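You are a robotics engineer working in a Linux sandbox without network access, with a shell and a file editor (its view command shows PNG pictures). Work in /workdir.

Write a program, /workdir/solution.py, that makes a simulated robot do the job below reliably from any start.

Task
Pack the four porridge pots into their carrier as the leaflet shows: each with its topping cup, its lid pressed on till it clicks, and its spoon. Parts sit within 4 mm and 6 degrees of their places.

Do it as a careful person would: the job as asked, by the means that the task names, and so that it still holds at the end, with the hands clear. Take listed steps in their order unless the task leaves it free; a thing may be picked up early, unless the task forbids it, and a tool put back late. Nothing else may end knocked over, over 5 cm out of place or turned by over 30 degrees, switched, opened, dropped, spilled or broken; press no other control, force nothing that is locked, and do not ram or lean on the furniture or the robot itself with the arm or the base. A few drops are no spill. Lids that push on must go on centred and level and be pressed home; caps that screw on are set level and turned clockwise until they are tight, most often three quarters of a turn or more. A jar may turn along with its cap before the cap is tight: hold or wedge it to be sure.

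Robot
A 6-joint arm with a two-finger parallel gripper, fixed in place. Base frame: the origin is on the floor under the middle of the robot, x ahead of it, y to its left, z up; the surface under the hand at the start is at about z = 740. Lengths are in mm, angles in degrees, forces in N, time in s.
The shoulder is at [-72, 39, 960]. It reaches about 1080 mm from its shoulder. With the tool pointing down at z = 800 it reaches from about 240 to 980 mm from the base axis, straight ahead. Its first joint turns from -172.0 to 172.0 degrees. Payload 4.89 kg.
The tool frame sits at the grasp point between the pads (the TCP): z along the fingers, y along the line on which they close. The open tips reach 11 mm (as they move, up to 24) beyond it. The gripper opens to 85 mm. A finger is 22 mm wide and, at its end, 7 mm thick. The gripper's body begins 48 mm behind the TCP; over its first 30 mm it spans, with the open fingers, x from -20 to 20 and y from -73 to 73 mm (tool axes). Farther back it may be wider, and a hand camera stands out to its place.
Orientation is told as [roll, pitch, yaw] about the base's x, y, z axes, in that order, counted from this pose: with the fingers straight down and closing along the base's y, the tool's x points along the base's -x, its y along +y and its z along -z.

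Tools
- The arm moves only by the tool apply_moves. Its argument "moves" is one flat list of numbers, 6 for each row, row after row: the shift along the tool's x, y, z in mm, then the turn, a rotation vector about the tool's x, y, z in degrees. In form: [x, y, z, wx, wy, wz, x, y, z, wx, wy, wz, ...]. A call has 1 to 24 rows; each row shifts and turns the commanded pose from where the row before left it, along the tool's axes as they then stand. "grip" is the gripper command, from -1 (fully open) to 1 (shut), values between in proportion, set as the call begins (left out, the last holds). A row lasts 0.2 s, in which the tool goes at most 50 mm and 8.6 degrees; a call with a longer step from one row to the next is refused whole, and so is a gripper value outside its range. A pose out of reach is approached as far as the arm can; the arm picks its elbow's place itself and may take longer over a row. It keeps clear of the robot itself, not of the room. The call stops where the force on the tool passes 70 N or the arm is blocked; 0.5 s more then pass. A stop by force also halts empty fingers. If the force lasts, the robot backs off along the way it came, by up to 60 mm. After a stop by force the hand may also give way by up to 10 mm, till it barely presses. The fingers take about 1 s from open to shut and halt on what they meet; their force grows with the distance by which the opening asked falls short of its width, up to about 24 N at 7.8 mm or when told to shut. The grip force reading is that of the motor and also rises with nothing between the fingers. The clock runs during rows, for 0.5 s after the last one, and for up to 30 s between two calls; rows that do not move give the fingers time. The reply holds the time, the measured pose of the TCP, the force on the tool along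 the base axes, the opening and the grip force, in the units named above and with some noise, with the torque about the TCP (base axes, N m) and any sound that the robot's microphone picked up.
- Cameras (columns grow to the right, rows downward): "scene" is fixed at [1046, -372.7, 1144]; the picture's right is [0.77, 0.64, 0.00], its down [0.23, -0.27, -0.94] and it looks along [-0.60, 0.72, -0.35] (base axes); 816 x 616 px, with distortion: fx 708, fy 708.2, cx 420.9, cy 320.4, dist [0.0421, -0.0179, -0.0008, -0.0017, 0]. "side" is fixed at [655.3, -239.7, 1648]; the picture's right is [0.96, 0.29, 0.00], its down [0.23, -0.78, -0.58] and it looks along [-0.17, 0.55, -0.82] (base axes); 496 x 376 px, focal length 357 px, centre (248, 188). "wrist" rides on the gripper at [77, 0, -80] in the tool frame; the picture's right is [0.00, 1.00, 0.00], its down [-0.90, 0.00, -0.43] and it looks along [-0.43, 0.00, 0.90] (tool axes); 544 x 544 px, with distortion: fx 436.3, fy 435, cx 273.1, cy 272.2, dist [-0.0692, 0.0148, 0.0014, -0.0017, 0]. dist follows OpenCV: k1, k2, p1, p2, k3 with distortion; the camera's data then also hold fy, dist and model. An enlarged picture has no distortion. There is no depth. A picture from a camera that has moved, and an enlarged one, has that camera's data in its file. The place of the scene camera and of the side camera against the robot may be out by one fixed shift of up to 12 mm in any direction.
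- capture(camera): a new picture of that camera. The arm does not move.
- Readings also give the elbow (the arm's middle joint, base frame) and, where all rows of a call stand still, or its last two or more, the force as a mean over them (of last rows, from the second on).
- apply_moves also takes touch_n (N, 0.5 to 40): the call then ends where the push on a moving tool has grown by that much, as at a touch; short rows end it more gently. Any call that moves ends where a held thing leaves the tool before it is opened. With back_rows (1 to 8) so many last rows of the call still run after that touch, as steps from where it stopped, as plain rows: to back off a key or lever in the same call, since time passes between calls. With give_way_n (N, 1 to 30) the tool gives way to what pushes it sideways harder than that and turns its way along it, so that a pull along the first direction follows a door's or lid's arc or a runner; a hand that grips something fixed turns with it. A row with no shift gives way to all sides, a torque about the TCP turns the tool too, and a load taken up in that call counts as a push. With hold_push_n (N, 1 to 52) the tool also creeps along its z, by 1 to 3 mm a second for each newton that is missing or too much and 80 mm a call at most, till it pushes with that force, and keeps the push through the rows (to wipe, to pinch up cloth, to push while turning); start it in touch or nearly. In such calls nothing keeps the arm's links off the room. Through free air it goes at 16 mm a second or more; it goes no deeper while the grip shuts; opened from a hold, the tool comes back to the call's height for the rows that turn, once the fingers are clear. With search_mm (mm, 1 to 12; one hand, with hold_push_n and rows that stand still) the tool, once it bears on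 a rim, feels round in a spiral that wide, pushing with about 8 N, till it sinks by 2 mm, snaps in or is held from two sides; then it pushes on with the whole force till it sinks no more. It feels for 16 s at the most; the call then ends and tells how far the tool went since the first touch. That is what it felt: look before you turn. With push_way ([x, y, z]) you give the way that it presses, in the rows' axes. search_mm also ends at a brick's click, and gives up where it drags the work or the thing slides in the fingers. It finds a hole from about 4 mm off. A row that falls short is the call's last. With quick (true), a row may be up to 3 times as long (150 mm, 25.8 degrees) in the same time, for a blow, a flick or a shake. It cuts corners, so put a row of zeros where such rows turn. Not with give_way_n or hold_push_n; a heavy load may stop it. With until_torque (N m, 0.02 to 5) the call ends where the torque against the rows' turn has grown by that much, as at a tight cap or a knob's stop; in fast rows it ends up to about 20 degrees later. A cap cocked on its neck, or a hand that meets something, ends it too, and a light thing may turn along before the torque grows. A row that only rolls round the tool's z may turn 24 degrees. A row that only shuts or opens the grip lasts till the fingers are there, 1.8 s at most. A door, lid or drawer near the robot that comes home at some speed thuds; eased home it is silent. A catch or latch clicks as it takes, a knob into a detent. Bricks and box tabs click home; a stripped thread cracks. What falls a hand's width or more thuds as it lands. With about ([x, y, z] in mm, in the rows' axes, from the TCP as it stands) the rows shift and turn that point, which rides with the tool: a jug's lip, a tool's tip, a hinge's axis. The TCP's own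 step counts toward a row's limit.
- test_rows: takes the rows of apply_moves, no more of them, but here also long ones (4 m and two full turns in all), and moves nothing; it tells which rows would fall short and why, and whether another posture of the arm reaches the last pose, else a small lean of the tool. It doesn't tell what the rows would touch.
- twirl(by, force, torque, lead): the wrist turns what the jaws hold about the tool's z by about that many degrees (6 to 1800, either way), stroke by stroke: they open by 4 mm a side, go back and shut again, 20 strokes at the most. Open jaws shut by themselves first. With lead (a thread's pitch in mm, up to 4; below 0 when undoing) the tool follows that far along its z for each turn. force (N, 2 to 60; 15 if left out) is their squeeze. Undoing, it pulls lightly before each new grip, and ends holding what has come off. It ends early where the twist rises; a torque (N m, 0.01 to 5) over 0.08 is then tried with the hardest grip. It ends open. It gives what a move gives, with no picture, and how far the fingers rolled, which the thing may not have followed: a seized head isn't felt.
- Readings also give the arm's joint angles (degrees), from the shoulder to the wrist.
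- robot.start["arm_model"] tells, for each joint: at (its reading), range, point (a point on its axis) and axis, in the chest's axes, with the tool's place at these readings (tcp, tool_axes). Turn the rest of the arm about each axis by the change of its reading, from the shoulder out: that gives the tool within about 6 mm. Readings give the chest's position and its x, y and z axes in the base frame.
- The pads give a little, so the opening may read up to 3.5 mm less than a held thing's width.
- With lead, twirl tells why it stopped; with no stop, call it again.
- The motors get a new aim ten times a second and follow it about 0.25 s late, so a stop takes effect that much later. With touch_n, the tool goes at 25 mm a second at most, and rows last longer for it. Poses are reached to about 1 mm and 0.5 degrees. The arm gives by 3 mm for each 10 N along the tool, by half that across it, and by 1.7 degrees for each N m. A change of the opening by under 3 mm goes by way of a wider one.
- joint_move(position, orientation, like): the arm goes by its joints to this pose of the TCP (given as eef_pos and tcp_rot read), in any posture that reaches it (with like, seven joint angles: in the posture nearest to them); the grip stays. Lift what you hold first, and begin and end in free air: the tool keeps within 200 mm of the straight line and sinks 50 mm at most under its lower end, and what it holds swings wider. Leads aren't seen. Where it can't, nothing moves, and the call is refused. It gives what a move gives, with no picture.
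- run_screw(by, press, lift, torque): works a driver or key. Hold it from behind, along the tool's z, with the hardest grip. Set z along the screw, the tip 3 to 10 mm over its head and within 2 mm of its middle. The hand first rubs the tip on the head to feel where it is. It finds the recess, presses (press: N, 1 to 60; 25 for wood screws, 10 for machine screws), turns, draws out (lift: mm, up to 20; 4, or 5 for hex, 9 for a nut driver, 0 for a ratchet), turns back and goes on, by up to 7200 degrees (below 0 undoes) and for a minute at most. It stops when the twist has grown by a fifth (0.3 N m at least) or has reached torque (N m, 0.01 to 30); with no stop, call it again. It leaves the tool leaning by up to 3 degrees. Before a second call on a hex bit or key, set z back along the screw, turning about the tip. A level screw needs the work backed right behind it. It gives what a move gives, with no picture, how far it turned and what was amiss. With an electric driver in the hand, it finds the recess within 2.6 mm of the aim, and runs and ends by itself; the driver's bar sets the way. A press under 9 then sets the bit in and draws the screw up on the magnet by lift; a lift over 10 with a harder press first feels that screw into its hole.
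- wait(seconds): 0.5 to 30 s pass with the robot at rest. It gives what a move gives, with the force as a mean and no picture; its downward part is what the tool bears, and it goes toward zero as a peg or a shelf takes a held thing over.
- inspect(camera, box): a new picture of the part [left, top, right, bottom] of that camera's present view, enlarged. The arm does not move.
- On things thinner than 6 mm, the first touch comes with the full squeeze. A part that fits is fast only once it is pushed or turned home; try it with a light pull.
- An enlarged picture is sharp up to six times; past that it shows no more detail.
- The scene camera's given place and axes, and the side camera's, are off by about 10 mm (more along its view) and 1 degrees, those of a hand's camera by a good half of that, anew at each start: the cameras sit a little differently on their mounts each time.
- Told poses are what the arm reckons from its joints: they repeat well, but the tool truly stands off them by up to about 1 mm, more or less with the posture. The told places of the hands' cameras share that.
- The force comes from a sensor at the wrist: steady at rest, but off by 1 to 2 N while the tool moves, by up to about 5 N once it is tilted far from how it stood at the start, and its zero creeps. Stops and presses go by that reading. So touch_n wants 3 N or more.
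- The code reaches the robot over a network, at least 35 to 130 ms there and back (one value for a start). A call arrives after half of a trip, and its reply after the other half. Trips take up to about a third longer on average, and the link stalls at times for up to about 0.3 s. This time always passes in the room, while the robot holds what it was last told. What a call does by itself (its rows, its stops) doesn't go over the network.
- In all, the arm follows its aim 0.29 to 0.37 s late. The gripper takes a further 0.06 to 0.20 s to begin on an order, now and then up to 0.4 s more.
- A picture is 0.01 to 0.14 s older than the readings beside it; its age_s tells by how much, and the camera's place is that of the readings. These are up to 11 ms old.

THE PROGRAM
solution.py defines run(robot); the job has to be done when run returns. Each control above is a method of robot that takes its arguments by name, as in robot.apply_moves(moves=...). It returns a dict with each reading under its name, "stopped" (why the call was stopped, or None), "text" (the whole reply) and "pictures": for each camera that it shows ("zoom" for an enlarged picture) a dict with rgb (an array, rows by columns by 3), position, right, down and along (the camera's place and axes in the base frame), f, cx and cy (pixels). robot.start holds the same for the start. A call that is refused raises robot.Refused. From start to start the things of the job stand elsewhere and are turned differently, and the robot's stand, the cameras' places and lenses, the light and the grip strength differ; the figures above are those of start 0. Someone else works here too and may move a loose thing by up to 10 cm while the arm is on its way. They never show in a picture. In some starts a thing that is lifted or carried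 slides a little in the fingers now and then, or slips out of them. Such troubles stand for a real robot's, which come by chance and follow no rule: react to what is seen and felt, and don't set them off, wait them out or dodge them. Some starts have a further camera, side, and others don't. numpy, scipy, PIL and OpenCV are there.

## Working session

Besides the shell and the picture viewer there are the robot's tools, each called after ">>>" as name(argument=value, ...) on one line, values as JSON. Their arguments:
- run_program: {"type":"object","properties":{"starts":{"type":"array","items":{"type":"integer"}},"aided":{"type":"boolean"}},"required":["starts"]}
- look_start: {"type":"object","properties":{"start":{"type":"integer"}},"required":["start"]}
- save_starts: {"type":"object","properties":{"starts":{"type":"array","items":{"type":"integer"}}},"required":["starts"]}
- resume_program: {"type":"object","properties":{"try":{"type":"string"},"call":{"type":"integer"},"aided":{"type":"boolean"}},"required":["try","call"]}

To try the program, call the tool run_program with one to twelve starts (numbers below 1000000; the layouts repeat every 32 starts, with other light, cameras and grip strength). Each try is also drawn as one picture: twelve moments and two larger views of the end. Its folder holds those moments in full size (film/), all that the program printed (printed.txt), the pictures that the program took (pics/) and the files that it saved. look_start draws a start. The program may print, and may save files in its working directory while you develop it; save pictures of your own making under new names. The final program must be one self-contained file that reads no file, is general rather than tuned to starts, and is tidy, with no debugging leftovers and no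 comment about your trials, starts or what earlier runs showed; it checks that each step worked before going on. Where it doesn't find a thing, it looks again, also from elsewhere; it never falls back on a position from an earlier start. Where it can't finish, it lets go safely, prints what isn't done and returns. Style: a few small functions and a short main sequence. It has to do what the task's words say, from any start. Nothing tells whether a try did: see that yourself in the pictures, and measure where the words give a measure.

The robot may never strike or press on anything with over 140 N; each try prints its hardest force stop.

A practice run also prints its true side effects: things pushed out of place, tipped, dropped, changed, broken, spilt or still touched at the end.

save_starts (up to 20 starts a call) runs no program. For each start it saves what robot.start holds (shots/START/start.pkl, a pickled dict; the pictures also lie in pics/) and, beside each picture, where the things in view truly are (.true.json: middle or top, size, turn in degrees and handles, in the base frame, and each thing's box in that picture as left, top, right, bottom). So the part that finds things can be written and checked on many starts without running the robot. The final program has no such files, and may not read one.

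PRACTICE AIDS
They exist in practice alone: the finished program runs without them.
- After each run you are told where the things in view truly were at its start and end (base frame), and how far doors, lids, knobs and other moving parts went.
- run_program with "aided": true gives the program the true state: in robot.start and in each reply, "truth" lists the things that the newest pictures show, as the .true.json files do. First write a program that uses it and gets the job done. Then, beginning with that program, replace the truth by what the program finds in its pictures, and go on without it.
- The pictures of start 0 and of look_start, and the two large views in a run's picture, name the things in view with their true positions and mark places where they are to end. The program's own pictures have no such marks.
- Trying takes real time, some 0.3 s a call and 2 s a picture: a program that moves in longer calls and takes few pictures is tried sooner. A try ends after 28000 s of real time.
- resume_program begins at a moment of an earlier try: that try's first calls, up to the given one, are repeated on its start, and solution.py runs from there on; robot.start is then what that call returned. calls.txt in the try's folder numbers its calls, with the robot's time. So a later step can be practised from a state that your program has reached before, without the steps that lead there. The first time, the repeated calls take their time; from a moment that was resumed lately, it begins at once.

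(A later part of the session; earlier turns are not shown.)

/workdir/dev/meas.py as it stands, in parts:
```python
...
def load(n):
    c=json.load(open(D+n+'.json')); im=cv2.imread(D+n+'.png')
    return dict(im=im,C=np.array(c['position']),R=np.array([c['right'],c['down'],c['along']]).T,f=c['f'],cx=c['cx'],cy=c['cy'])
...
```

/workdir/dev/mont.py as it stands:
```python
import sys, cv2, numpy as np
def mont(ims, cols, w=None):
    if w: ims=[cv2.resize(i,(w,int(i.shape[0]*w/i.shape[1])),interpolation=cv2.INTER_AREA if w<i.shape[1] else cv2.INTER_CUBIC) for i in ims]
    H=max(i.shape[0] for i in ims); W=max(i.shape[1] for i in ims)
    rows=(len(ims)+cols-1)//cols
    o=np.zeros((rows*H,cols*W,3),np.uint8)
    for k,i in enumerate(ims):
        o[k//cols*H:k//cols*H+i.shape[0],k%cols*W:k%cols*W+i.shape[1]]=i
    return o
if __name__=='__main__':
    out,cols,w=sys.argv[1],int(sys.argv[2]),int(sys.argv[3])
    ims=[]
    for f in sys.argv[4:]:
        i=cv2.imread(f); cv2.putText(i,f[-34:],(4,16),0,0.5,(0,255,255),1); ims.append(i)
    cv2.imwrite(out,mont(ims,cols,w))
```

>>> run_program(starts=[32,33,34,37,39,40,41,42,43,44,47,48], aided=true)

```text
start 32: the program ran to its end; ended at 35 s after 26 calls; force stops 0; side effects: none; picture: runs/009_start32/film.png
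truly, at the start (base frame, mm): pot carrier middle [468.0, 471.0, 756.0], turned -141.0 degrees; porridge pot middle [411.0, 818.0, 782.0], turned -1.0 degrees; hazelnut cup middle [193.0, 484.0, 754.0], turned -139.0 degrees; porridge spoon middle [252.0, 517.0, 804.0], turned -46.0 degrees; porridge pot middle [283.0, 821.0, 782.0], turned -155.0 degrees; chocolate cup middle [619.0, 330.0, 754.0], turned -138.0 degrees; porridge spoon middle [183.0, 589.0, 804.0], turned -46.0 degrees; porridge pot middle [179.0, 673.0, 792.0], turned -141.0 degrees; raspberry cup middle [105.0, 566.0, 754.0], turned -164.0 degrees; porridge spoon middle [606.0, 143.0, 804.0], turned -48.0 degrees; porridge pot middle [359.0, 661.0, 792.0], turned -136.0 degrees; banana cup middle [449.0, 243.0, 754.0], turned -139.0 degrees; porridge spoon middle [672.0, 68.0, 804.0], turned -48.0 degrees; pot lid middle [577.0, 248.0, 750.0], turned 70.0 degrees; pot lid middle [779.0, 42.0, 756.0], turned -120.0 degrees; pot lid middle [777.0, 250.0, 760.0], turned 55.0 degrees
truly, at the end (base frame, mm): pot carrier middle [468.0, 471.0, 756.0], turned -141.0 degrees; porridge pot middle [411.0, 818.0, 782.0], turned -1.0 degrees; hazelnut cup middle [193.0, 484.0, 754.0], turned -139.0 degrees; porridge spoon middle [252.0, 517.0, 804.0], turned -46.0 degrees; porridge pot middle [283.0, 821.0, 782.0], turned -155.0 degrees; chocolate cup middle [619.0, 330.0, 754.0], turned -138.0 degrees; porridge spoon middle [183.0, 589.0, 804.0], turned -46.0 degrees; porridge pot middle [179.0, 673.0, 792.0], turned -141.0 degrees; raspberry cup middle [105.0, 566.0, 754.0], turned -164.0 degrees; porridge spoon middle [606.0, 143.0, 804.0], turned -48.0 degrees; porridge pot middle [359.0, 661.0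, 792.0], turned -136.0 degrees; banana cup middle [449.0, 243.0, 754.0], turned -139.0 degrees; porridge spoon middle [672.0, 68.0, 804.0], turned -48.0 degrees; pot lid middle [577.0, 248.0, 750.0], turned 70.0 degrees; pot lid middle [779.0, 42.0, 756.0], turned -120.0 degrees; pot lid middle [777.0, 250.0, 760.0], turned 55.0 degrees

start 33: the program ran to its end; ended at 38 s after 26 calls; force stops 0; side effects: none; picture: runs/009_start33/film.png
truly, at the start (base frame, mm): pot carrier middle [583.0, 562.0, 756.0], turned 49.0 degrees; porridge pot middle [348.0, 791.0, 792.0], turned -151.0 degrees; hazelnut cup middle [481.0, 773.0, 764.0], turned -135.0 degrees; porridge spoon middle [297.0, 644.0, 804.0], turned -39.0 degrees; porridge pot middle [260.0, 850.0, 792.0], turned 150.0 degrees; chocolate cup middle [837.0, 220.0, 764.0], turned -131.0 degrees; porridge spoon middle [219.0, 707.0, 804.0], turned -39.0 degrees; porridge pot middle [314.0, 971.0, 787.0], turned -104.0 degrees; raspberry cup middle [386.0, 885.0, 764.0], turned -3.0 degrees; porridge spoon middle [683.0, 276.0, 804.0], turned -47.0 degrees; porridge pot middle [472.0, 622.0, 782.0], turned 35.0 degrees; banana cup middle [582.0, 361.0, 754.0], turned -151.0 degrees; porridge spoon middle [752.0, 203.0, 804.0], turned -47.0 degrees; pot lid middle [690.0, 426.0, 750.0], turned -164.0 degrees; pot lid middle [772.0, 130.0, 755.0], turned -94.0 degrees; pot lid middle [955.0, 482.0, 750.0], turned 160.0 degrees
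truly, at the end (base frame, mm): pot carrier middle [583.0, 562.0, 756.0], turned 49.0 degrees; porridge pot middle [348.0, 791.0, 792.0], turned -151.0 degrees; hazelnut cup middle [481.0, 773.0, 764.0], turned -135.0 degrees; porridge spoon middle [297.0, 644.0, 804.0], turned -39.0 degrees; porridge pot middle [260.0, 850.0, 792.0], turned 150.0 degrees; chocolate cup middle [837.0, 220.0, 764.0], turned -131.0 degrees; porridge spoon middle [219.0, 707.0, 804.0], turned -39.0 degrees; porridge pot middle [314.0, 971.0, 787.0], turned -104.0 degrees; raspberry cup middle [386.0, 885.0, 764.0], turned -3.0 degrees; porridge spoon middle [683.0, 276.0, 804.0], turned -47.0 degrees; porridge pot middle [472.0, 622.0, 782.0], turned 35.0 degrees; banana cup middle [582.0, 361.0, 754.0], turned -151.0 degrees; porridge spoon middle [752.0, 203.0, 804.0], turned -47.0 degrees; pot lid middle [690.0, 426.0, 750.0], turned -164.0 degrees; pot lid middle [772.0, 130.0, 755.0], turned -94.0 degrees; pot lid middle [955.0, 482.0, 750.0], turned 160.0 degrees

start 34: the program ran to its end; ended at 34 s after 26 calls; force stops 0; side effects: none; picture: runs/009_start34/film.png
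truly, at the start (base frame, mm): pot carrier middle [550.0, 538.0, 756.0], turned 22.0 degrees; porridge pot middle [231.0, 542.0, 782.0], turned -167.0 degrees; hazelnut cup middle [232.0, 800.0, 764.0], turned 6.0 degrees; porridge spoon middle [216.0, 648.0, 804.0], turned -52.0 degrees; porridge pot middle [224.0, 962.0, 767.0], turned -141.0 degrees; chocolate cup middle [749.0, 234.0, 764.0], turned 70.0 degrees; porridge spoon middle [153.0, 726.0, 804.0], turned -52.0 degrees; porridge pot middle [386.0, 920.0, 787.0], turned -156.0 degrees; raspberry cup middle [424.0, 652.0, 754.0], turned -127.0 degrees; porridge spoon middle [602.0, 288.0, 804.0], turned -45.0 degrees; porridge pot middle [390.0, 747.0, 792.0], turned -8.0 degrees; banana cup middle [698.0, 446.0, 764.0], turned 104.0 degrees; porridge spoon middle [672.0, 217.0, 804.0], turned -45.0 degrees; pot lid middle [913.0, 324.0, 755.0], turned -86.0 degrees; pot lid middle [786.0, 505.0, 759.0], turned -63.0 degrees; pot lid middle [841.0, 409.0, 760.0], turned -166.0 degrees
truly, at the end (base frame, mm): pot carrier middle [550.0, 538.0, 756.0], turned 22.0 degrees; porridge pot middle [231.0, 542.0, 782.0], turned -167.0 degrees; hazelnut cup middle [232.0, 800.0, 764.0], turned 6.0 degrees; porridge spoon middle [216.0, 648.0, 804.0], turned -52.0 degrees; porridge pot middle [224.0, 962.0, 767.0], turned -141.0 degrees; chocolate cup middle [749.0, 234.0, 764.0], turned 70.0 degrees; porridge spoon middle [153.0, 726.0, 804.0], turned -52.0 degrees; porridge pot middle [386.0, 920.0, 787.0], turned -156.0 degrees; raspberry cup middle [424.0, 652.0, 754.0], turned -127.0 degrees; porridge spoon middle [602.0, 288.0, 804.0], turned -45.0 degrees; porridge pot middle [390.0, 747.0, 792.0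], turned -8.0 degrees; banana cup middle [698.0, 446.0, 764.0], turned 104.0 degrees; porridge spoon middle [672.0, 217.0, 804.0], turned -45.0 degrees; pot lid middle [913.0, 324.0, 755.0], turned -86.0 degrees; pot lid middle [786.0, 505.0, 759.0], turned -63.0 degrees; pot lid middle [841.0, 409.0, 760.0], turned -166.0 degrees

start 37: the program ran to its end; ended at 36 s after 26 calls; force stops 0; side effects: none; picture: runs/009_start37/film.png
truly, at the start (base frame, mm): pot carrier middle [498.0, 538.0, 756.0], turned -45.0 degrees; porridge pot middle [345.0, 781.0, 792.0], turned 150.0 degrees; hazelnut cup middle [449.0, 944.0, 754.0], turned -125.0 degrees; porridge spoon middle [213.0, 606.0, 804.0], turned -45.0 degrees; porridge pot middle [303.0, 491.0, 767.0], turned -145.0 degrees; chocolate cup middle [479.0, 415.0, 754.0], turned 3.0 degrees; porridge spoon middle [142.0, 677.0, 804.0], turned -45.0 degrees; porridge pot middle [46.0, 701.0, 782.0], turned 75.0 degrees; raspberry cup middle [118.0, 771.0, 759.0], turned -103.0 degrees; porridge spoon middle [566.0, 252.0, 804.0], turned -45.0 degrees; porridge pot middle [408.0, 863.0, 782.0], turned 36.0 degrees; banana cup middle [357.0, 437.0, 754.0], turned -89.0 degrees; porridge spoon middle [637.0, 182.0, 804.0], turned -45.0 degrees; pot lid middle [605.0, 605.0, 750.0], turned 64.0 degrees; pot lid middle [854.0, 266.0, 755.0], turned -161.0 degrees; pot lid middle [778.0, 355.0, 760.0], turned -25.0 degrees
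truly, at the end (base frame, mm): pot carrier middle [498.0, 538.0, 756.0], turned -45.0 degrees; porridge pot middle [345.0, 781.0, 792.0], turned 150.0 degrees; hazelnut cup middle [449.0, 944.0, 754.0], turned -125.0 degrees; porridge spoon middle [213.0, 606.0, 804.0], turned -45.0 degrees; porridge pot middle [303.0, 491.0, 767.0], turned -145.0 degrees; chocolate cup middle [479.0, 415.0, 754.0], turned 3.0 degrees; porridge spoon middle [142.0, 677.0, 804.0], turned -45.0 degrees; porridge pot middle [46.0, 701.0, 782.0], turned 75.0 degrees; raspberry cup middle [118.0, 771.0, 759.0], turned -103.0 degrees; porridge spoon middle [566.0, 252.0, 804.0], turned -45.0 degrees; porridge pot middle [408.0, 863.0, 782.0], turned 36.0 degrees; banana cup middle [357.0, 437.0, 754.0], turned -89.0 degrees; porridge spoon middle [637.0, 182.0, 804.0], turned -45.0 degrees; pot lid middle [605.0, 605.0, 750.0], turned 64.0 degrees; pot lid middle [854.0, 266.0, 755.0], turned -161.0 degrees; pot lid middle [778.0, 355.0, 760.0], turned -25.0 degrees

start 39: the program ran to its end; ended at 38 s after 26 calls; force stops 0; side effects: none; picture: runs/009_start39/film.png
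truly, at the start (base frame, mm): pot carrier middle [520.0, 475.0, 756.0], turned -125.0 degrees; porridge pot middle [345.0, 665.0, 792.0], turned 59.0 degrees; hazelnut cup middle [152.0, 587.0, 754.0], turned -138.0 degrees; porridge spoon middle [248.0, 588.0, 804.0], turned -45.0 degrees; porridge pot middle [264.0, 484.0, 782.0], turned -12.0 degrees; chocolate cup middle [571.0, 322.0, 754.0], turned 167.0 degrees; porridge spoon middle [177.0, 659.0, 804.0], turned -45.0 degrees; porridge pot middle [225.0, 909.0, 767.0], turned -140.0 degrees; raspberry cup middle [171.0, 770.0, 759.0], turned 56.0 degrees; porridge spoon middle [602.0, 217.0, 804.0], turned -45.0 degrees; porridge pot middle [403.0, 599.0, 782.0], turned -56.0 degrees; banana cup middle [808.0, 333.0, 764.0], turned -63.0 degrees; porridge spoon middle [672.0, 146.0, 804.0], turned -45.0 degrees; pot lid middle [874.0, 402.0, 750.0], turned 39.0 degrees; pot lid middle [757.0, 248.0, 760.0], turned 118.0 degrees; pot lid middle [891.0, 250.0, 757.0], turned -11.0 degrees
truly, at the end (base frame, mm): pot carrier middle [520.0, 475.0, 756.0], turned -125.0 degrees; porridge pot middle [345.0, 665.0, 792.0], turned 59.0 degrees; hazelnut cup middle [152.0, 587.0, 754.0], turned -138.0 degrees; porridge spoon middle [248.0, 588.0, 804.0], turned -45.0 degrees; porridge pot middle [264.0, 484.0, 782.0], turned -12.0 degrees; chocolate cup middle [571.0, 322.0, 754.0], turned 167.0 degrees; porridge spoon middle [177.0, 659.0, 804.0], turned -45.0 degrees; porridge pot middle [225.0, 909.0, 767.0], turned -140.0 degrees; raspberry cup middle [171.0, 770.0, 759.0], turned 56.0 degrees; porridge spoon middle [602.0, 217.0, 804.0], turned -45.0 degrees; porridge pot middle [403.0, 599.0, 782.0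], turned -56.0 degrees; banana cup middle [808.0, 333.0, 764.0], turned -63.0 degrees; porridge spoon middle [672.0, 146.0, 804.0], turned -45.0 degrees; pot lid middle [874.0, 402.0, 750.0], turned 39.0 degrees; pot lid middle [757.0, 248.0, 760.0], turned 118.0 degrees; pot lid middle [891.0, 250.0, 757.0], turned -11.0 degrees

start 40: the program ran to its end; ended at 34 s after 26 calls; force stops 0; side effects: none; picture: runs/009_start40/film.png
truly, at the start (base frame, mm): pot carrier middle [422.0, 606.0, 756.0], turned -41.0 degrees; porridge pot middle [269.0, 566.0, 782.0], turned -78.0 degrees; hazelnut cup middle [104.0, 613.0, 754.0], turned 113.0 degrees; porridge spoon middle [142.0, 677.0, 804.0], turned -45.0 degrees; porridge pot middle [119.0, 933.0, 782.0], turned -97.0 degrees; chocolate cup middle [355.0, 505.0, 754.0], turned -113.0 degrees; porridge spoon middle [71.0, 747.0, 804.0], turned -45.0 degrees; porridge pot middle [202.0, 836.0, 792.0], turned -73.0 degrees; raspberry cup middle [52.0, 867.0, 754.0], turned -178.0 degrees; porridge spoon middle [495.0, 323.0, 804.0], turned -45.0 degrees; porridge pot middle [438.0, 783.0, 767.0], turned 51.0 degrees; banana cup middle [612.0, 451.0, 764.0], turned -133.0 degrees; porridge spoon middle [566.0, 252.0, 804.0], turned -45.0 degrees; pot lid middle [747.0, 332.0, 759.0], turned 23.0 degrees; pot lid middle [619.0, 586.0, 750.0], turned 142.0 degrees; pot lid middle [430.0, 374.0, 756.0], turned 119.0 degrees
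truly, at the end (base frame, mm): pot carrier middle [422.0, 606.0, 756.0], turned -41.0 degrees; porridge pot middle [269.0, 566.0, 782.0], turned -78.0 degrees; hazelnut cup middle [104.0, 613.0, 754.0], turned 113.0 degrees; porridge spoon middle [142.0, 677.0, 804.0], turned -45.0 degrees; porridge pot middle [119.0, 933.0, 782.0], turned -97.0 degrees; chocolate cup middle [355.0, 505.0, 754.0], turned -113.0 degrees; porridge spoon middle [71.0, 747.0, 804.0], turned -45.0 degrees; porridge pot middle [202.0, 836.0, 792.0], turned -73.0 degrees; raspberry cup middle [52.0, 867.0, 754.0], turned -178.0 degrees; porridge spoon middle [495.0, 323.0, 804.0], turned -45.0 degrees; porridge pot middle [438.0, 783.0, 767.0], turned 51.0 degrees; banana cup middle [612.0, 451.0, 764.0], turned -133.0 degrees; porridge spoon middle [566.0, 252.0, 804.0], turned -45.0 degrees; pot lid middle [747.0, 332.0, 759.0], turned 23.0 degrees; pot lid middle [619.0, 586.0, 750.0], turned 142.0 degrees; pot lid middle [430.0, 374.0, 756.0], turned 119.0 degrees

start 41: the program ran to its end; ended at 34 s after 26 calls; force stops 0; side effects: none; picture: runs/009_start41/film.png
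truly, at the start (base frame, mm): pot carrier middle [451.0, 423.0, 756.0], turned 41.0 degrees; porridge pot middle [160.0, 692.0, 782.0], turned 113.0 degrees; hazelnut cup middle [501.0, 267.0, 754.0], turned 88.0 degrees; porridge spoon middle [248.0, 500.0, 804.0], turned -45.0 degrees; porridge pot middle [278.0, 738.0, 792.0], turned -28.0 degrees; chocolate cup middle [611.0, 68.0, 754.0], turned 125.0 degrees; porridge spoon middle [177.0, 571.0, 804.0], turned -45.0 degrees; porridge pot middle [299.0, 568.0, 792.0], turned -10.0 degrees; raspberry cup middle [207.0, 465.0, 754.0], turned -165.0 degrees; porridge spoon middle [602.0, 146.0, 804.0], turned -45.0 degrees; porridge pot middle [420.0, 829.0, 767.0], turned 138.0 degrees; banana cup middle [695.0, 442.0, 754.0], turned -136.0 degrees; porridge spoon middle [672.0, 76.0, 804.0], turned -45.0 degrees; pot lid middle [760.0, 210.0, 760.0], turned -46.0 degrees; pot lid middle [899.0, 154.0, 750.0], turned 103.0 degrees; pot lid middle [810.0, 72.0, 750.0], turned 172.0 degrees
truly, at the end (base frame, mm): pot carrier middle [451.0, 423.0, 756.0], turned 41.0 degrees; porridge pot middle [160.0, 692.0, 782.0], turned 113.0 degrees; hazelnut cup middle [501.0, 267.0, 754.0], turned 88.0 degrees; porridge spoon middle [248.0, 500.0, 804.0], turned -45.0 degrees; porridge pot middle [278.0, 738.0, 792.0], turned -28.0 degrees; chocolate cup middle [611.0, 68.0, 754.0], turned 125.0 degrees; porridge spoon middle [177.0, 571.0, 804.0], turned -45.0 degrees; porridge pot middle [299.0, 568.0, 792.0], turned -10.0 degrees; raspberry cup middle [207.0, 465.0, 754.0], turned -165.0 degrees; porridge spoon middle [602.0, 146.0, 804.0], turned -45.0 degrees; porridge pot middle [420.0, 829.0, 767.0], turned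 138.0 degrees; banana cup middle [695.0, 442.0, 754.0], turned -136.0 degrees; porridge spoon middle [672.0, 76.0, 804.0], turned -45.0 degrees; pot lid middle [760.0, 210.0, 760.0], turned -46.0 degrees; pot lid middle [899.0, 154.0, 750.0], turned 103.0 degrees; pot lid middle [810.0, 72.0, 750.0], turned 172.0 degrees

start 42: the program ran to its end; ended at 37 s after 26 calls; force stops 0; side effects: none; picture: runs/009_start42/film.png
truly, at the start (base frame, mm): pot carrier middle [448.0, 437.0, 756.0], turned -126.0 degrees; porridge pot middle [-33.0, 726.0, 787.0], turned 49.0 degrees; hazelnut cup middle [293.0, 491.0, 754.0], turned -113.0 degrees; porridge spoon middle [93.0, 579.0, 804.0], turned -46.0 degrees; porridge pot middle [261.0, 718.0, 792.0], turned -170.0 degrees; chocolate cup middle [464.0, 127.0, 754.0], turned -159.0 degrees; porridge spoon middle [23.0, 651.0, 804.0], turned -46.0 degrees; porridge pot middle [63.0, 834.0, 782.0], turned -72.0 degrees; raspberry cup middle [224.0, 539.0, 754.0], turned 47.0 degrees; porridge spoon middle [480.0, 210.0, 804.0], turned -42.0 degrees; porridge pot middle [276.0, 854.0, 782.0], turned 46.0 degrees; banana cup middle [648.0, 118.0, 759.0], turned -7.0 degrees; porridge spoon middle [554.0, 143.0, 804.0], turned -42.0 degrees; pot lid middle [641.0, 427.0, 760.0], turned -166.0 degrees; pot lid middle [735.0, 189.0, 750.0], turned 14.0 degrees; pot lid middle [795.0, 304.0, 756.0], turned 12.0 degrees
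truly, at the end (base frame, mm): pot carrier middle [448.0, 437.0, 756.0], turned -126.0 degrees; porridge pot middle [-33.0, 726.0, 787.0], turned 49.0 degrees; hazelnut cup middle [293.0, 491.0, 754.0], turned -113.0 degrees; porridge spoon middle [93.0, 579.0, 804.0], turned -46.0 degrees; porridge pot middle [261.0, 718.0, 792.0], turned -170.0 degrees; chocolate cup middle [464.0, 127.0, 754.0], turned -159.0 degrees; porridge spoon middle [23.0, 651.0, 804.0], turned -46.0 degrees; porridge pot middle [63.0, 834.0, 782.0], turned -72.0 degrees; raspberry cup middle [224.0, 539.0, 754.0], turned 47.0 degrees; porridge spoon middle [480.0, 210.0, 804.0], turned -42.0 degrees; porridge pot middle [276.0, 854.0, 782.0], turned 46.0 degrees; banana cup middle [648.0, 118.0, 759.0], turned -7.0 degrees; porridge spoon middle [554.0, 143.0, 804.0], turned -42.0 degrees; pot lid middle [641.0, 427.0, 760.0], turned -166.0 degrees; pot lid middle [735.0, 189.0, 750.0], turned 14.0 degrees; pot lid middle [795.0, 304.0, 756.0], turned 12.0 degrees

start 43: the program ran to its end; ended at 37 s after 26 calls; force stops 0; side effects: none; picture: runs/009_start43/film.png
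truly, at the start (base frame, mm): pot carrier middle [453.0, 494.0, 756.0], turned -46.0 degrees; porridge pot middle [462.0, 677.0, 782.0], turned 63.0 degrees; hazelnut cup middle [256.0, 446.0, 754.0], turned -12.0 degrees; porridge spoon middle [177.0, 571.0, 804.0], turned -45.0 degrees; porridge pot middle [151.0, 892.0, 767.0], turned -145.0 degrees; chocolate cup middle [616.0, 35.0, 759.0], turned -147.0 degrees; porridge spoon middle [107.0, 641.0, 804.0], turned -45.0 degrees; porridge pot middle [362.0, 830.0, 782.0], turned -128.0 degrees; raspberry cup middle [188.0, 721.0, 764.0], turned 143.0 degrees; porridge spoon middle [537.0, 181.0, 804.0], turned -48.0 degrees; porridge pot middle [393.0, 740.0, 792.0], turned 157.0 degrees; banana cup middle [355.0, 379.0, 754.0], turned 47.0 degrees; porridge spoon middle [603.0, 107.0, 804.0], turned -48.0 degrees; pot lid middle [667.0, 434.0, 750.0], turned 54.0 degrees; pot lid middle [596.0, 214.0, 760.0], turned 77.0 degrees; pot lid middle [848.0, 371.0, 750.0], turned -153.0 degrees
truly, at the end (base frame, mm): pot carrier middle [453.0, 494.0, 756.0], turned -46.0 degrees; porridge pot middle [462.0, 677.0, 782.0], turned 63.0 degrees; hazelnut cup middle [256.0, 446.0, 754.0], turned -12.0 degrees; porridge spoon middle [177.0, 571.0, 804.0], turned -45.0 degrees; porridge pot middle [151.0, 892.0, 767.0], turned -145.0 degrees; chocolate cup middle [616.0, 35.0, 759.0], turned -147.0 degrees; porridge spoon middle [107.0, 641.0, 804.0], turned -45.0 degrees; porridge pot middle [362.0, 830.0, 782.0], turned -128.0 degrees; raspberry cup middle [188.0, 721.0, 764.0], turned 143.0 degrees; porridge spoon middle [537.0, 181.0, 804.0], turned -48.0 degrees; porridge pot middle [393.0, 740.0, 792.0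], turned 157.0 degrees; banana cup middle [355.0, 379.0, 754.0], turned 47.0 degrees; porridge spoon middle [603.0, 107.0, 804.0], turned -48.0 degrees; pot lid middle [667.0, 434.0, 750.0], turned 54.0 degrees; pot lid middle [596.0, 214.0, 760.0], turned 77.0 degrees; pot lid middle [848.0, 371.0, 750.0], turned -153.0 degrees

start 44: the program ran to its end; ended at 37 s after 26 calls; force stops 0; side effects: none; picture: runs/009_start44/film.png
truly, at the start (base frame, mm): pot carrier middle [650.0, 499.0, 756.0], turned -136.0 degrees; porridge pot middle [554.0, 870.0, 782.0], turned 78.0 degrees; hazelnut cup middle [575.0, 591.0, 754.0], turned 17.0 degrees; porridge spoon middle [340.0, 609.0, 804.0], turned -44.0 degrees; porridge pot middle [489.0, 778.0, 792.0], turned -43.0 degrees; chocolate cup middle [918.0, 185.0, 754.0], turned -90.0 degrees; porridge spoon middle [268.0, 679.0, 804.0], turned -44.0 degrees; porridge pot middle [431.0, 949.0, 787.0], turned -72.0 degrees; raspberry cup middle [213.0, 739.0, 760.0], turned 175.0 degrees; porridge spoon middle [708.0, 252.0, 804.0], turned -45.0 degrees; porridge pot middle [291.0, 843.0, 782.0], turned -71.0 degrees; banana cup middle [965.0, 347.0, 764.0], turned 37.0 degrees; porridge spoon middle [778.0, 182.0, 804.0], turned -45.0 degrees; pot lid middle [616.0, 275.0, 750.0], turned -73.0 degrees; pot lid middle [827.0, 514.0, 750.0], turned -67.0 degrees; pot lid middle [774.0, 103.0, 750.0], turned 117.0 degrees
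truly, at the end (base frame, mm): pot carrier middle [650.0, 499.0, 756.0], turned -136.0 degrees; porridge pot middle [554.0, 870.0, 782.0], turned 78.0 degrees; hazelnut cup middle [575.0, 591.0, 754.0], turned 17.0 degrees; porridge spoon middle [340.0, 609.0, 804.0], turned -44.0 degrees; porridge pot middle [489.0, 778.0, 792.0], turned -43.0 degrees; chocolate cup middle [918.0, 185.0, 754.0], turned -90.0 degrees; porridge spoon middle [268.0, 679.0, 804.0], turned -44.0 degrees; porridge pot middle [431.0, 949.0, 787.0], turned -72.0 degrees; raspberry cup middle [213.0, 739.0, 760.0], turned 175.0 degrees; porridge spoon middle [708.0, 252.0, 804.0], turned -45.0 degrees; porridge pot middle [291.0, 843.0, 782.0], turned -71.0 degrees; banana cup middle [965.0, 347.0, 764.0], turned 37.0 degrees; porridge spoon middle [778.0, 182.0, 804.0], turned -45.0 degrees; pot lid middle [616.0, 275.0, 750.0], turned -73.0 degrees; pot lid middle [827.0, 514.0, 750.0], turned -67.0 degrees; pot lid middle [774.0, 103.0, 750.0], turned 117.0 degrees

start 47: the program ran to its end; ended at 37 s after 26 calls; force stops 0; side effects: none; picture: runs/009_start47/film.png
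truly, at the start (base frame, mm): pot carrier middle [428.0, 538.0, 756.0], turned -45.0 degrees; porridge pot middle [223.0, 663.0, 792.0], turned -68.0 degrees; hazelnut cup middle [34.0, 759.0, 759.0], turned -50.0 degrees; porridge spoon middle [142.0, 606.0, 804.0], turned -45.0 degrees; porridge pot middle [244.0, 547.0, 782.0], turned -19.0 degrees; chocolate cup middle [660.0, 146.0, 754.0], turned -58.0 degrees; porridge spoon middle [71.0, 677.0, 804.0], turned -45.0 degrees; porridge pot middle [263.0, 819.0, 792.0], turned -126.0 degrees; raspberry cup middle [85.0, 586.0, 754.0], turned 7.0 degrees; porridge spoon middle [496.0, 256.0, 804.0], turned -46.0 degrees; porridge pot middle [434.0, 690.0, 767.0], turned 44.0 degrees; banana cup middle [629.0, 264.0, 764.0], turned 42.0 degrees; porridge spoon middle [565.0, 184.0, 804.0], turned -46.0 degrees; pot lid middle [316.0, 424.0, 750.0], turned -103.0 degrees; pot lid middle [658.0, 440.0, 760.0], turned -22.0 degrees; pot lid middle [788.0, 316.0, 760.0], turned -50.0 degrees
truly, at the end (base frame, mm): pot carrier middle [428.0, 538.0, 756.0], turned -45.0 degrees; porridge pot middle [223.0, 663.0, 792.0], turned -68.0 degrees; hazelnut cup middle [34.0, 759.0, 759.0], turned -50.0 degrees; porridge spoon middle [142.0, 606.0, 804.0], turned -45.0 degrees; porridge pot middle [244.0, 547.0, 782.0], turned -19.0 degrees; chocolate cup middle [660.0, 146.0, 754.0], turned -58.0 degrees; porridge spoon middle [71.0, 677.0, 804.0], turned -45.0 degrees; porridge pot middle [263.0, 819.0, 792.0], turned -126.0 degrees; raspberry cup middle [85.0, 586.0, 754.0], turned 7.0 degrees; porridge spoon middle [496.0, 256.0, 804.0], turned -46.0 degrees; porridge pot middle [434.0, 690.0, 767.0], turned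 44.0 degrees; banana cup middle [629.0, 264.0, 764.0], turned 42.0 degrees; porridge spoon middle [565.0, 184.0, 804.0], turned -46.0 degrees; pot lid middle [316.0, 424.0, 750.0], turned -103.0 degrees; pot lid middle [658.0, 440.0, 760.0], turned -22.0 degrees; pot lid middle [788.0, 316.0, 760.0], turned -50.0 degrees

start 48: the program ran to its end; ended at 33 s after 26 calls; force stops 0; side effects: none; picture: runs/009_start48/film.png
truly, at the start (base frame, mm): pot carrier middle [569.0, 538.0, 756.0], turned -45.0 degrees; porridge pot middle [211.0, 704.0, 792.0], turned -130.0 degrees; hazelnut cup middle [325.0, 639.0, 764.0], turned 46.0 degrees; porridge spoon middle [250.0, 603.0, 804.0], turned -43.0 degrees; porridge pot middle [171.0, 807.0, 782.0], turned 128.0 degrees; chocolate cup middle [484.0, 436.0, 754.0], turned -173.0 degrees; porridge spoon middle [176.0, 671.0, 804.0], turned -43.0 degrees; porridge pot middle [333.0, 896.0, 792.0], turned 136.0 degrees; raspberry cup middle [308.0, 546.0, 760.0], turned -102.0 degrees; porridge spoon middle [637.0, 252.0, 804.0], turned -45.0 degrees; porridge pot middle [461.0, 877.0, 767.0], turned -56.0 degrees; banana cup middle [386.0, 500.0, 754.0], turned -107.0 degrees; porridge spoon middle [708.0, 182.0, 804.0], turned -45.0 degrees; pot lid middle [909.0, 421.0, 750.0], turned -135.0 degrees; pot lid middle [964.0, 292.0, 750.0], turned 101.0 degrees; pot lid middle [720.0, 365.0, 760.0], turned 100.0 degrees
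truly, at the end (base frame, mm): pot carrier middle [569.0, 538.0, 756.0], turned -45.0 degrees; porridge pot middle [211.0, 704.0, 792.0], turned -130.0 degrees; hazelnut cup middle [325.0, 639.0, 764.0], turned 46.0 degrees; porridge spoon middle [250.0, 603.0, 804.0], turned -43.0 degrees; porridge pot middle [171.0, 807.0, 782.0], turned 128.0 degrees; chocolate cup middle [484.0, 436.0, 754.0], turned -173.0 degrees; porridge spoon middle [176.0, 671.0, 804.0], turned -43.0 degrees; porridge pot middle [333.0, 896.0, 792.0], turned 136.0 degrees; raspberry cup middle [308.0, 546.0, 760.0], turned -102.0 degrees; porridge spoon middle [637.0, 252.0, 804.0], turned -45.0 degrees; porridge pot middle [461.0, 877.0, 767.0], turned -56.0 degrees; banana cup middle [386.0, 500.0, 754.0], turned -107.0 degrees; porridge spoon middle [708.0, 182.0, 804.0], turned -45.0 degrees; pot lid middle [909.0, 421.0, 750.0], turned -135.0 degrees; pot lid middle [964.0, 292.0, 750.0], turned 101.0 degrees; pot lid middle [720.0, 365.0, 760.0], turned 100.0 degrees
```

```bash
cd /workdir; python3 dev/mont.py view/a.png 4 480 $(ls runs/009_start34/pics/*wrist.png | grep -v 000_)
```

```text
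(no output)
```

View /workdir/view/a.png

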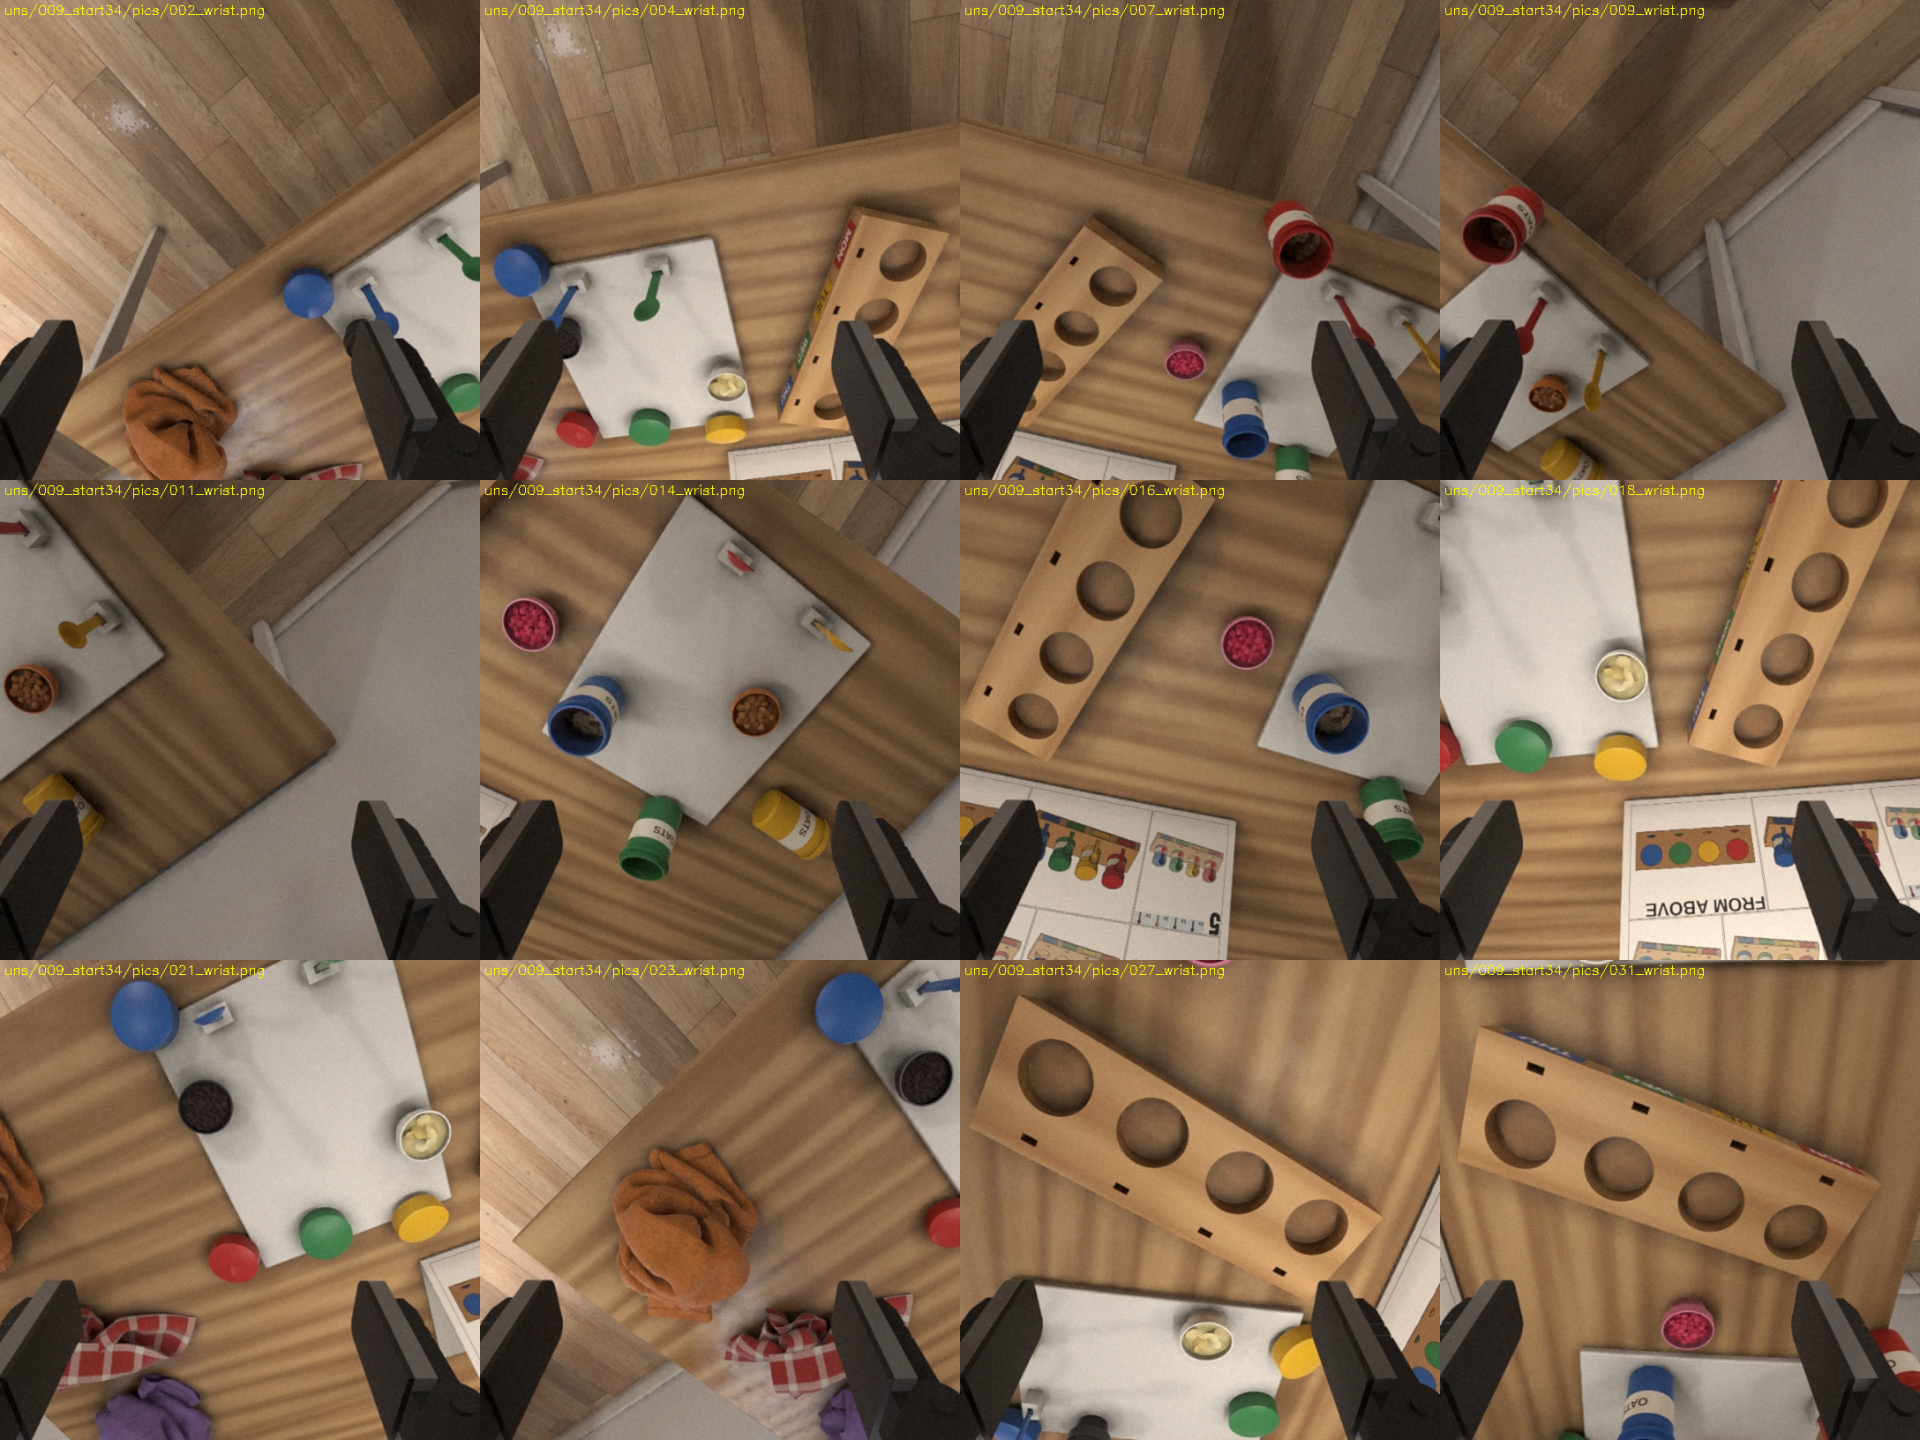

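```bash
cd /workdir; cat > dev/stats.py <<'E'
import pickle,glob,numpy as np,cv2,collections
def proj(c,P):
    q=(np.atleast_2d(P)-c['position'])@np.array([c['right'],c['down'],c['along']]).T
    K=np.array([[c['f'],0,c['cx']],[0,c['fy'],c['cy']],[0,0,1]])
    return cv2.projectPoints(q,np.zeros(3),np.zeros(3),K,c['dist'])[0][:,0],q[:,2]
S=collections.defaultdict(list)
for f in sorted(glob.glob('runs/009_*/data.pkl')):
    st,out=pickle.load(open(f,'rb'))
    G=[];px=[]
    for o in out:
        im=o['pic']['rgb'][::4,::4].reshape(-1,3).astype(np.float32)
        mx=im.max(1);s=1-im.min(1)/(mx+1)
        m=(s<0.3)&(mx>110)&(mx<250); px.append(im[m])
    px=np.vstack(px); ch=px/px.mean(1,keepdims=True)
    g=np.median(ch,0)
    for _ in range(3): g=np.median(ch[np.abs(ch-g).max(1)<0.04],0)
    line=[]
    for o in out:
        im=cv2.GaussianBlur(o['pic']['rgb'].astype(np.float32),(0,0),1)/g.astype(np.float32)
        hsv=cv2.cvtColor(im,cv2.COLOR_RGB2HSV)
        for t in o['truth']:
            if 'cup' in t['name'] or 'lid' in t['name'] or 'carrier' in t['name']:
                a=np.random.rand(60)*6.28;r=np.sqrt(np.random.rand(60))*13
                uv,z=proj(o['pic'],np.array([*t['centre'][:2],t['centre'][2]+t['size'][2]/2-2])+np.c_[r*np.cos(a),r*np.sin(a),0*a])
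                if (uv>10).all() and (uv[:,0]<534).all() and (uv[:,1]<340).all():
                    v=hsv[uv[:,1].astype(int),uv[:,0].astype(int)].copy(); v[:,0]=(v[:,0]+60)%360-60
                    n=t['name']
                    if 'lid' in n: n+=str(int(np.digitize(np.median(v[:,0]),[20,80,180])))
                    S[n].append(np.r_[np.percentile(v,[15,50,85],axis=0).T.ravel()])
        w=hsv[:340:3,::3].reshape(-1,3); w=w[(w[:,0]>18)&(w[:,0]<45)&(w[:,1]>.3)&(w[:,2]>40)]
        S['wood'].append(np.percentile(w,[5,50,95],axis=0).T.ravel())
    print(f[9:16],np.round(g,2),np.round(np.median(S['wood'][-12:],0),2))
np.set_printoptions(suppress=True,linewidth=200)
for n,v in sorted(S.items()):
    print(n,len(v)); print(np.round(np.percentile(v,[3,50,97],axis=0),2))
print(out[0]['keys'],out[0]['text'])
E
python3 dev/stats.py
```

```text
start32 [1.03 1.01 0.96] [ 27.15  29.19  31.89   0.38   0.44   0.52  65.78 101.14 128.42]
start33 [1.05 0.98 0.97] [ 27.42  31.14  34.13   0.32   0.39   0.47 106.16 170.34 221.75]
start34 [1.07 1.   0.93] [ 26.77  30.09  33.02   0.32   0.4    0.48  74.35 120.06 152.98]
start37 [1.06 0.99 0.95] [ 27.76  30.72  33.68   0.32   0.4    0.48  82.39 141.81 185.74]
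start39 [1.05 1.01 0.94] [ 27.67  31.11  33.77   0.32   0.4    0.49 101.04 156.33 207.03]
start40 [1.03 0.99 0.98] [ 26.66  29.59  32.54   0.32   0.39   0.47  77.39 121.22 159.88]
start41 [1.04 1.   0.95] [ 27.3   29.74  32.08   0.35   0.41   0.48  66.67 108.04 138.81]
start42 [1.   0.99 1.01] [ 27.38  30.21  32.78   0.36   0.41   0.48  80.41 130.04 163.22]
start43 [1.11 0.99 0.9 ] [ 26.89  29.6   32.16   0.34   0.42   0.49  73.39 111.65 140.53]
start44 [1.02 0.99 0.99] [ 27.66  30.94  33.53   0.32   0.4    0.45  96.16 159.16 186.89]
start47 [1.03 0.99 0.98] [ 27.33  30.55  33.37   0.35   0.4    0.47  86.7  139.37 166.48]
start48 [1.06 1.   0.95] [ 27.85  30.68  33.23   0.32   0.39   0.46  82.03 144.48 190.94]
banana cup 26
[[ 37.15  41.33  43.23   0.21   0.25   0.28  99.23 118.39 139.37]
 [ 45.36  46.7   48.     0.25   0.29   0.36 139.01 176.9  195.84]
 [ 47.14  48.16  49.18   0.31   0.38   0.43 183.05 202.42 223.77]]
chocolate cup 26
[[-23.94  -6.88   5.17   0.09   0.13   0.17  21.67  27.66  34.77]
 [ -2.2    5.03   8.91   0.14   0.18   0.23  36.77  42.22  49.2 ]
 [  6.78  10.52  15.2    0.22   0.27   0.31  48.63  55.94  63.15]]
hazelnut cup 23
[[ 22.45  24.29  25.48   0.5    0.58   0.6   49.03  63.83  78.86]
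 [ 23.59  24.65  26.26   0.57   0.59   0.64  81.65  97.67 114.55]
 [ 24.27  25.37  27.02   0.62   0.65   0.82 135.09 152.87 175.93]]
pot carrier 50
[[ 27.75  28.6   29.08   0.37   0.39   0.41  85.99 109.6  117.16]
 [ 29.7   30.59  31.32   0.42   0.44   0.45 152.07 164.09 172.7 ]
 [ 31.33  32.38  33.21   0.46   0.49   0.51 204.49 220.2  230.63]]
pot lid0 21
[[ -2.14  -1.02  -0.58   0.47   0.54   0.58 123.87 126.27 127.8 ]
 [  0.02   0.56   0.97   0.56   0.6    0.64 162.69 166.74 170.63]
 [  1.11   1.36   1.68   0.65   0.68   0.7  209.43 214.78 221.12]]
pot lid1 21
[[ 41.93  42.33  42.73   0.44   0.5    0.56 148.48 152.55 154.37]
 [ 43.33  43.69  44.39   0.65   0.68   0.72 204.25 206.65 209.02]
 [ 48.82  50.11  51.41   0.74   0.76   0.77 240.17 242.76 244.34]]
pot lid2 20
[[131.24 132.12 133.71   0.32   0.36   0.39  83.71  85.55  87.44]
 [135.73 136.51 137.58   0.4    0.45   0.47 123.77 127.17 129.52]
 [137.9  138.61 139.48   0.47   0.48   0.5  147.63 156.71 163.14]]
raspberry cup 19
[[-19.96 -13.83 -13.29   0.48   0.66   0.7   66.77  84.08  92.26]
 [-14.18 -13.26 -12.26   0.65   0.69   0.72  89.39 111.67 121.27]
 [-13.05 -12.31 -11.28   0.69   0.71   0.75 117.07 141.31 185.74]]
wood 144
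[[ 23.73  28.81  31.39   0.31   0.36   0.43  55.31  86.72 108.45]
 [ 27.37  30.34  33.21   0.33   0.4    0.48  83.25 130.53 168.28]
 [ 28.69  32.01  36.     0.39   0.45   0.67 123.58 183.07 225.22]]
['stopped', 'text', 'taken', 'truth', 'pictures'] taken
```

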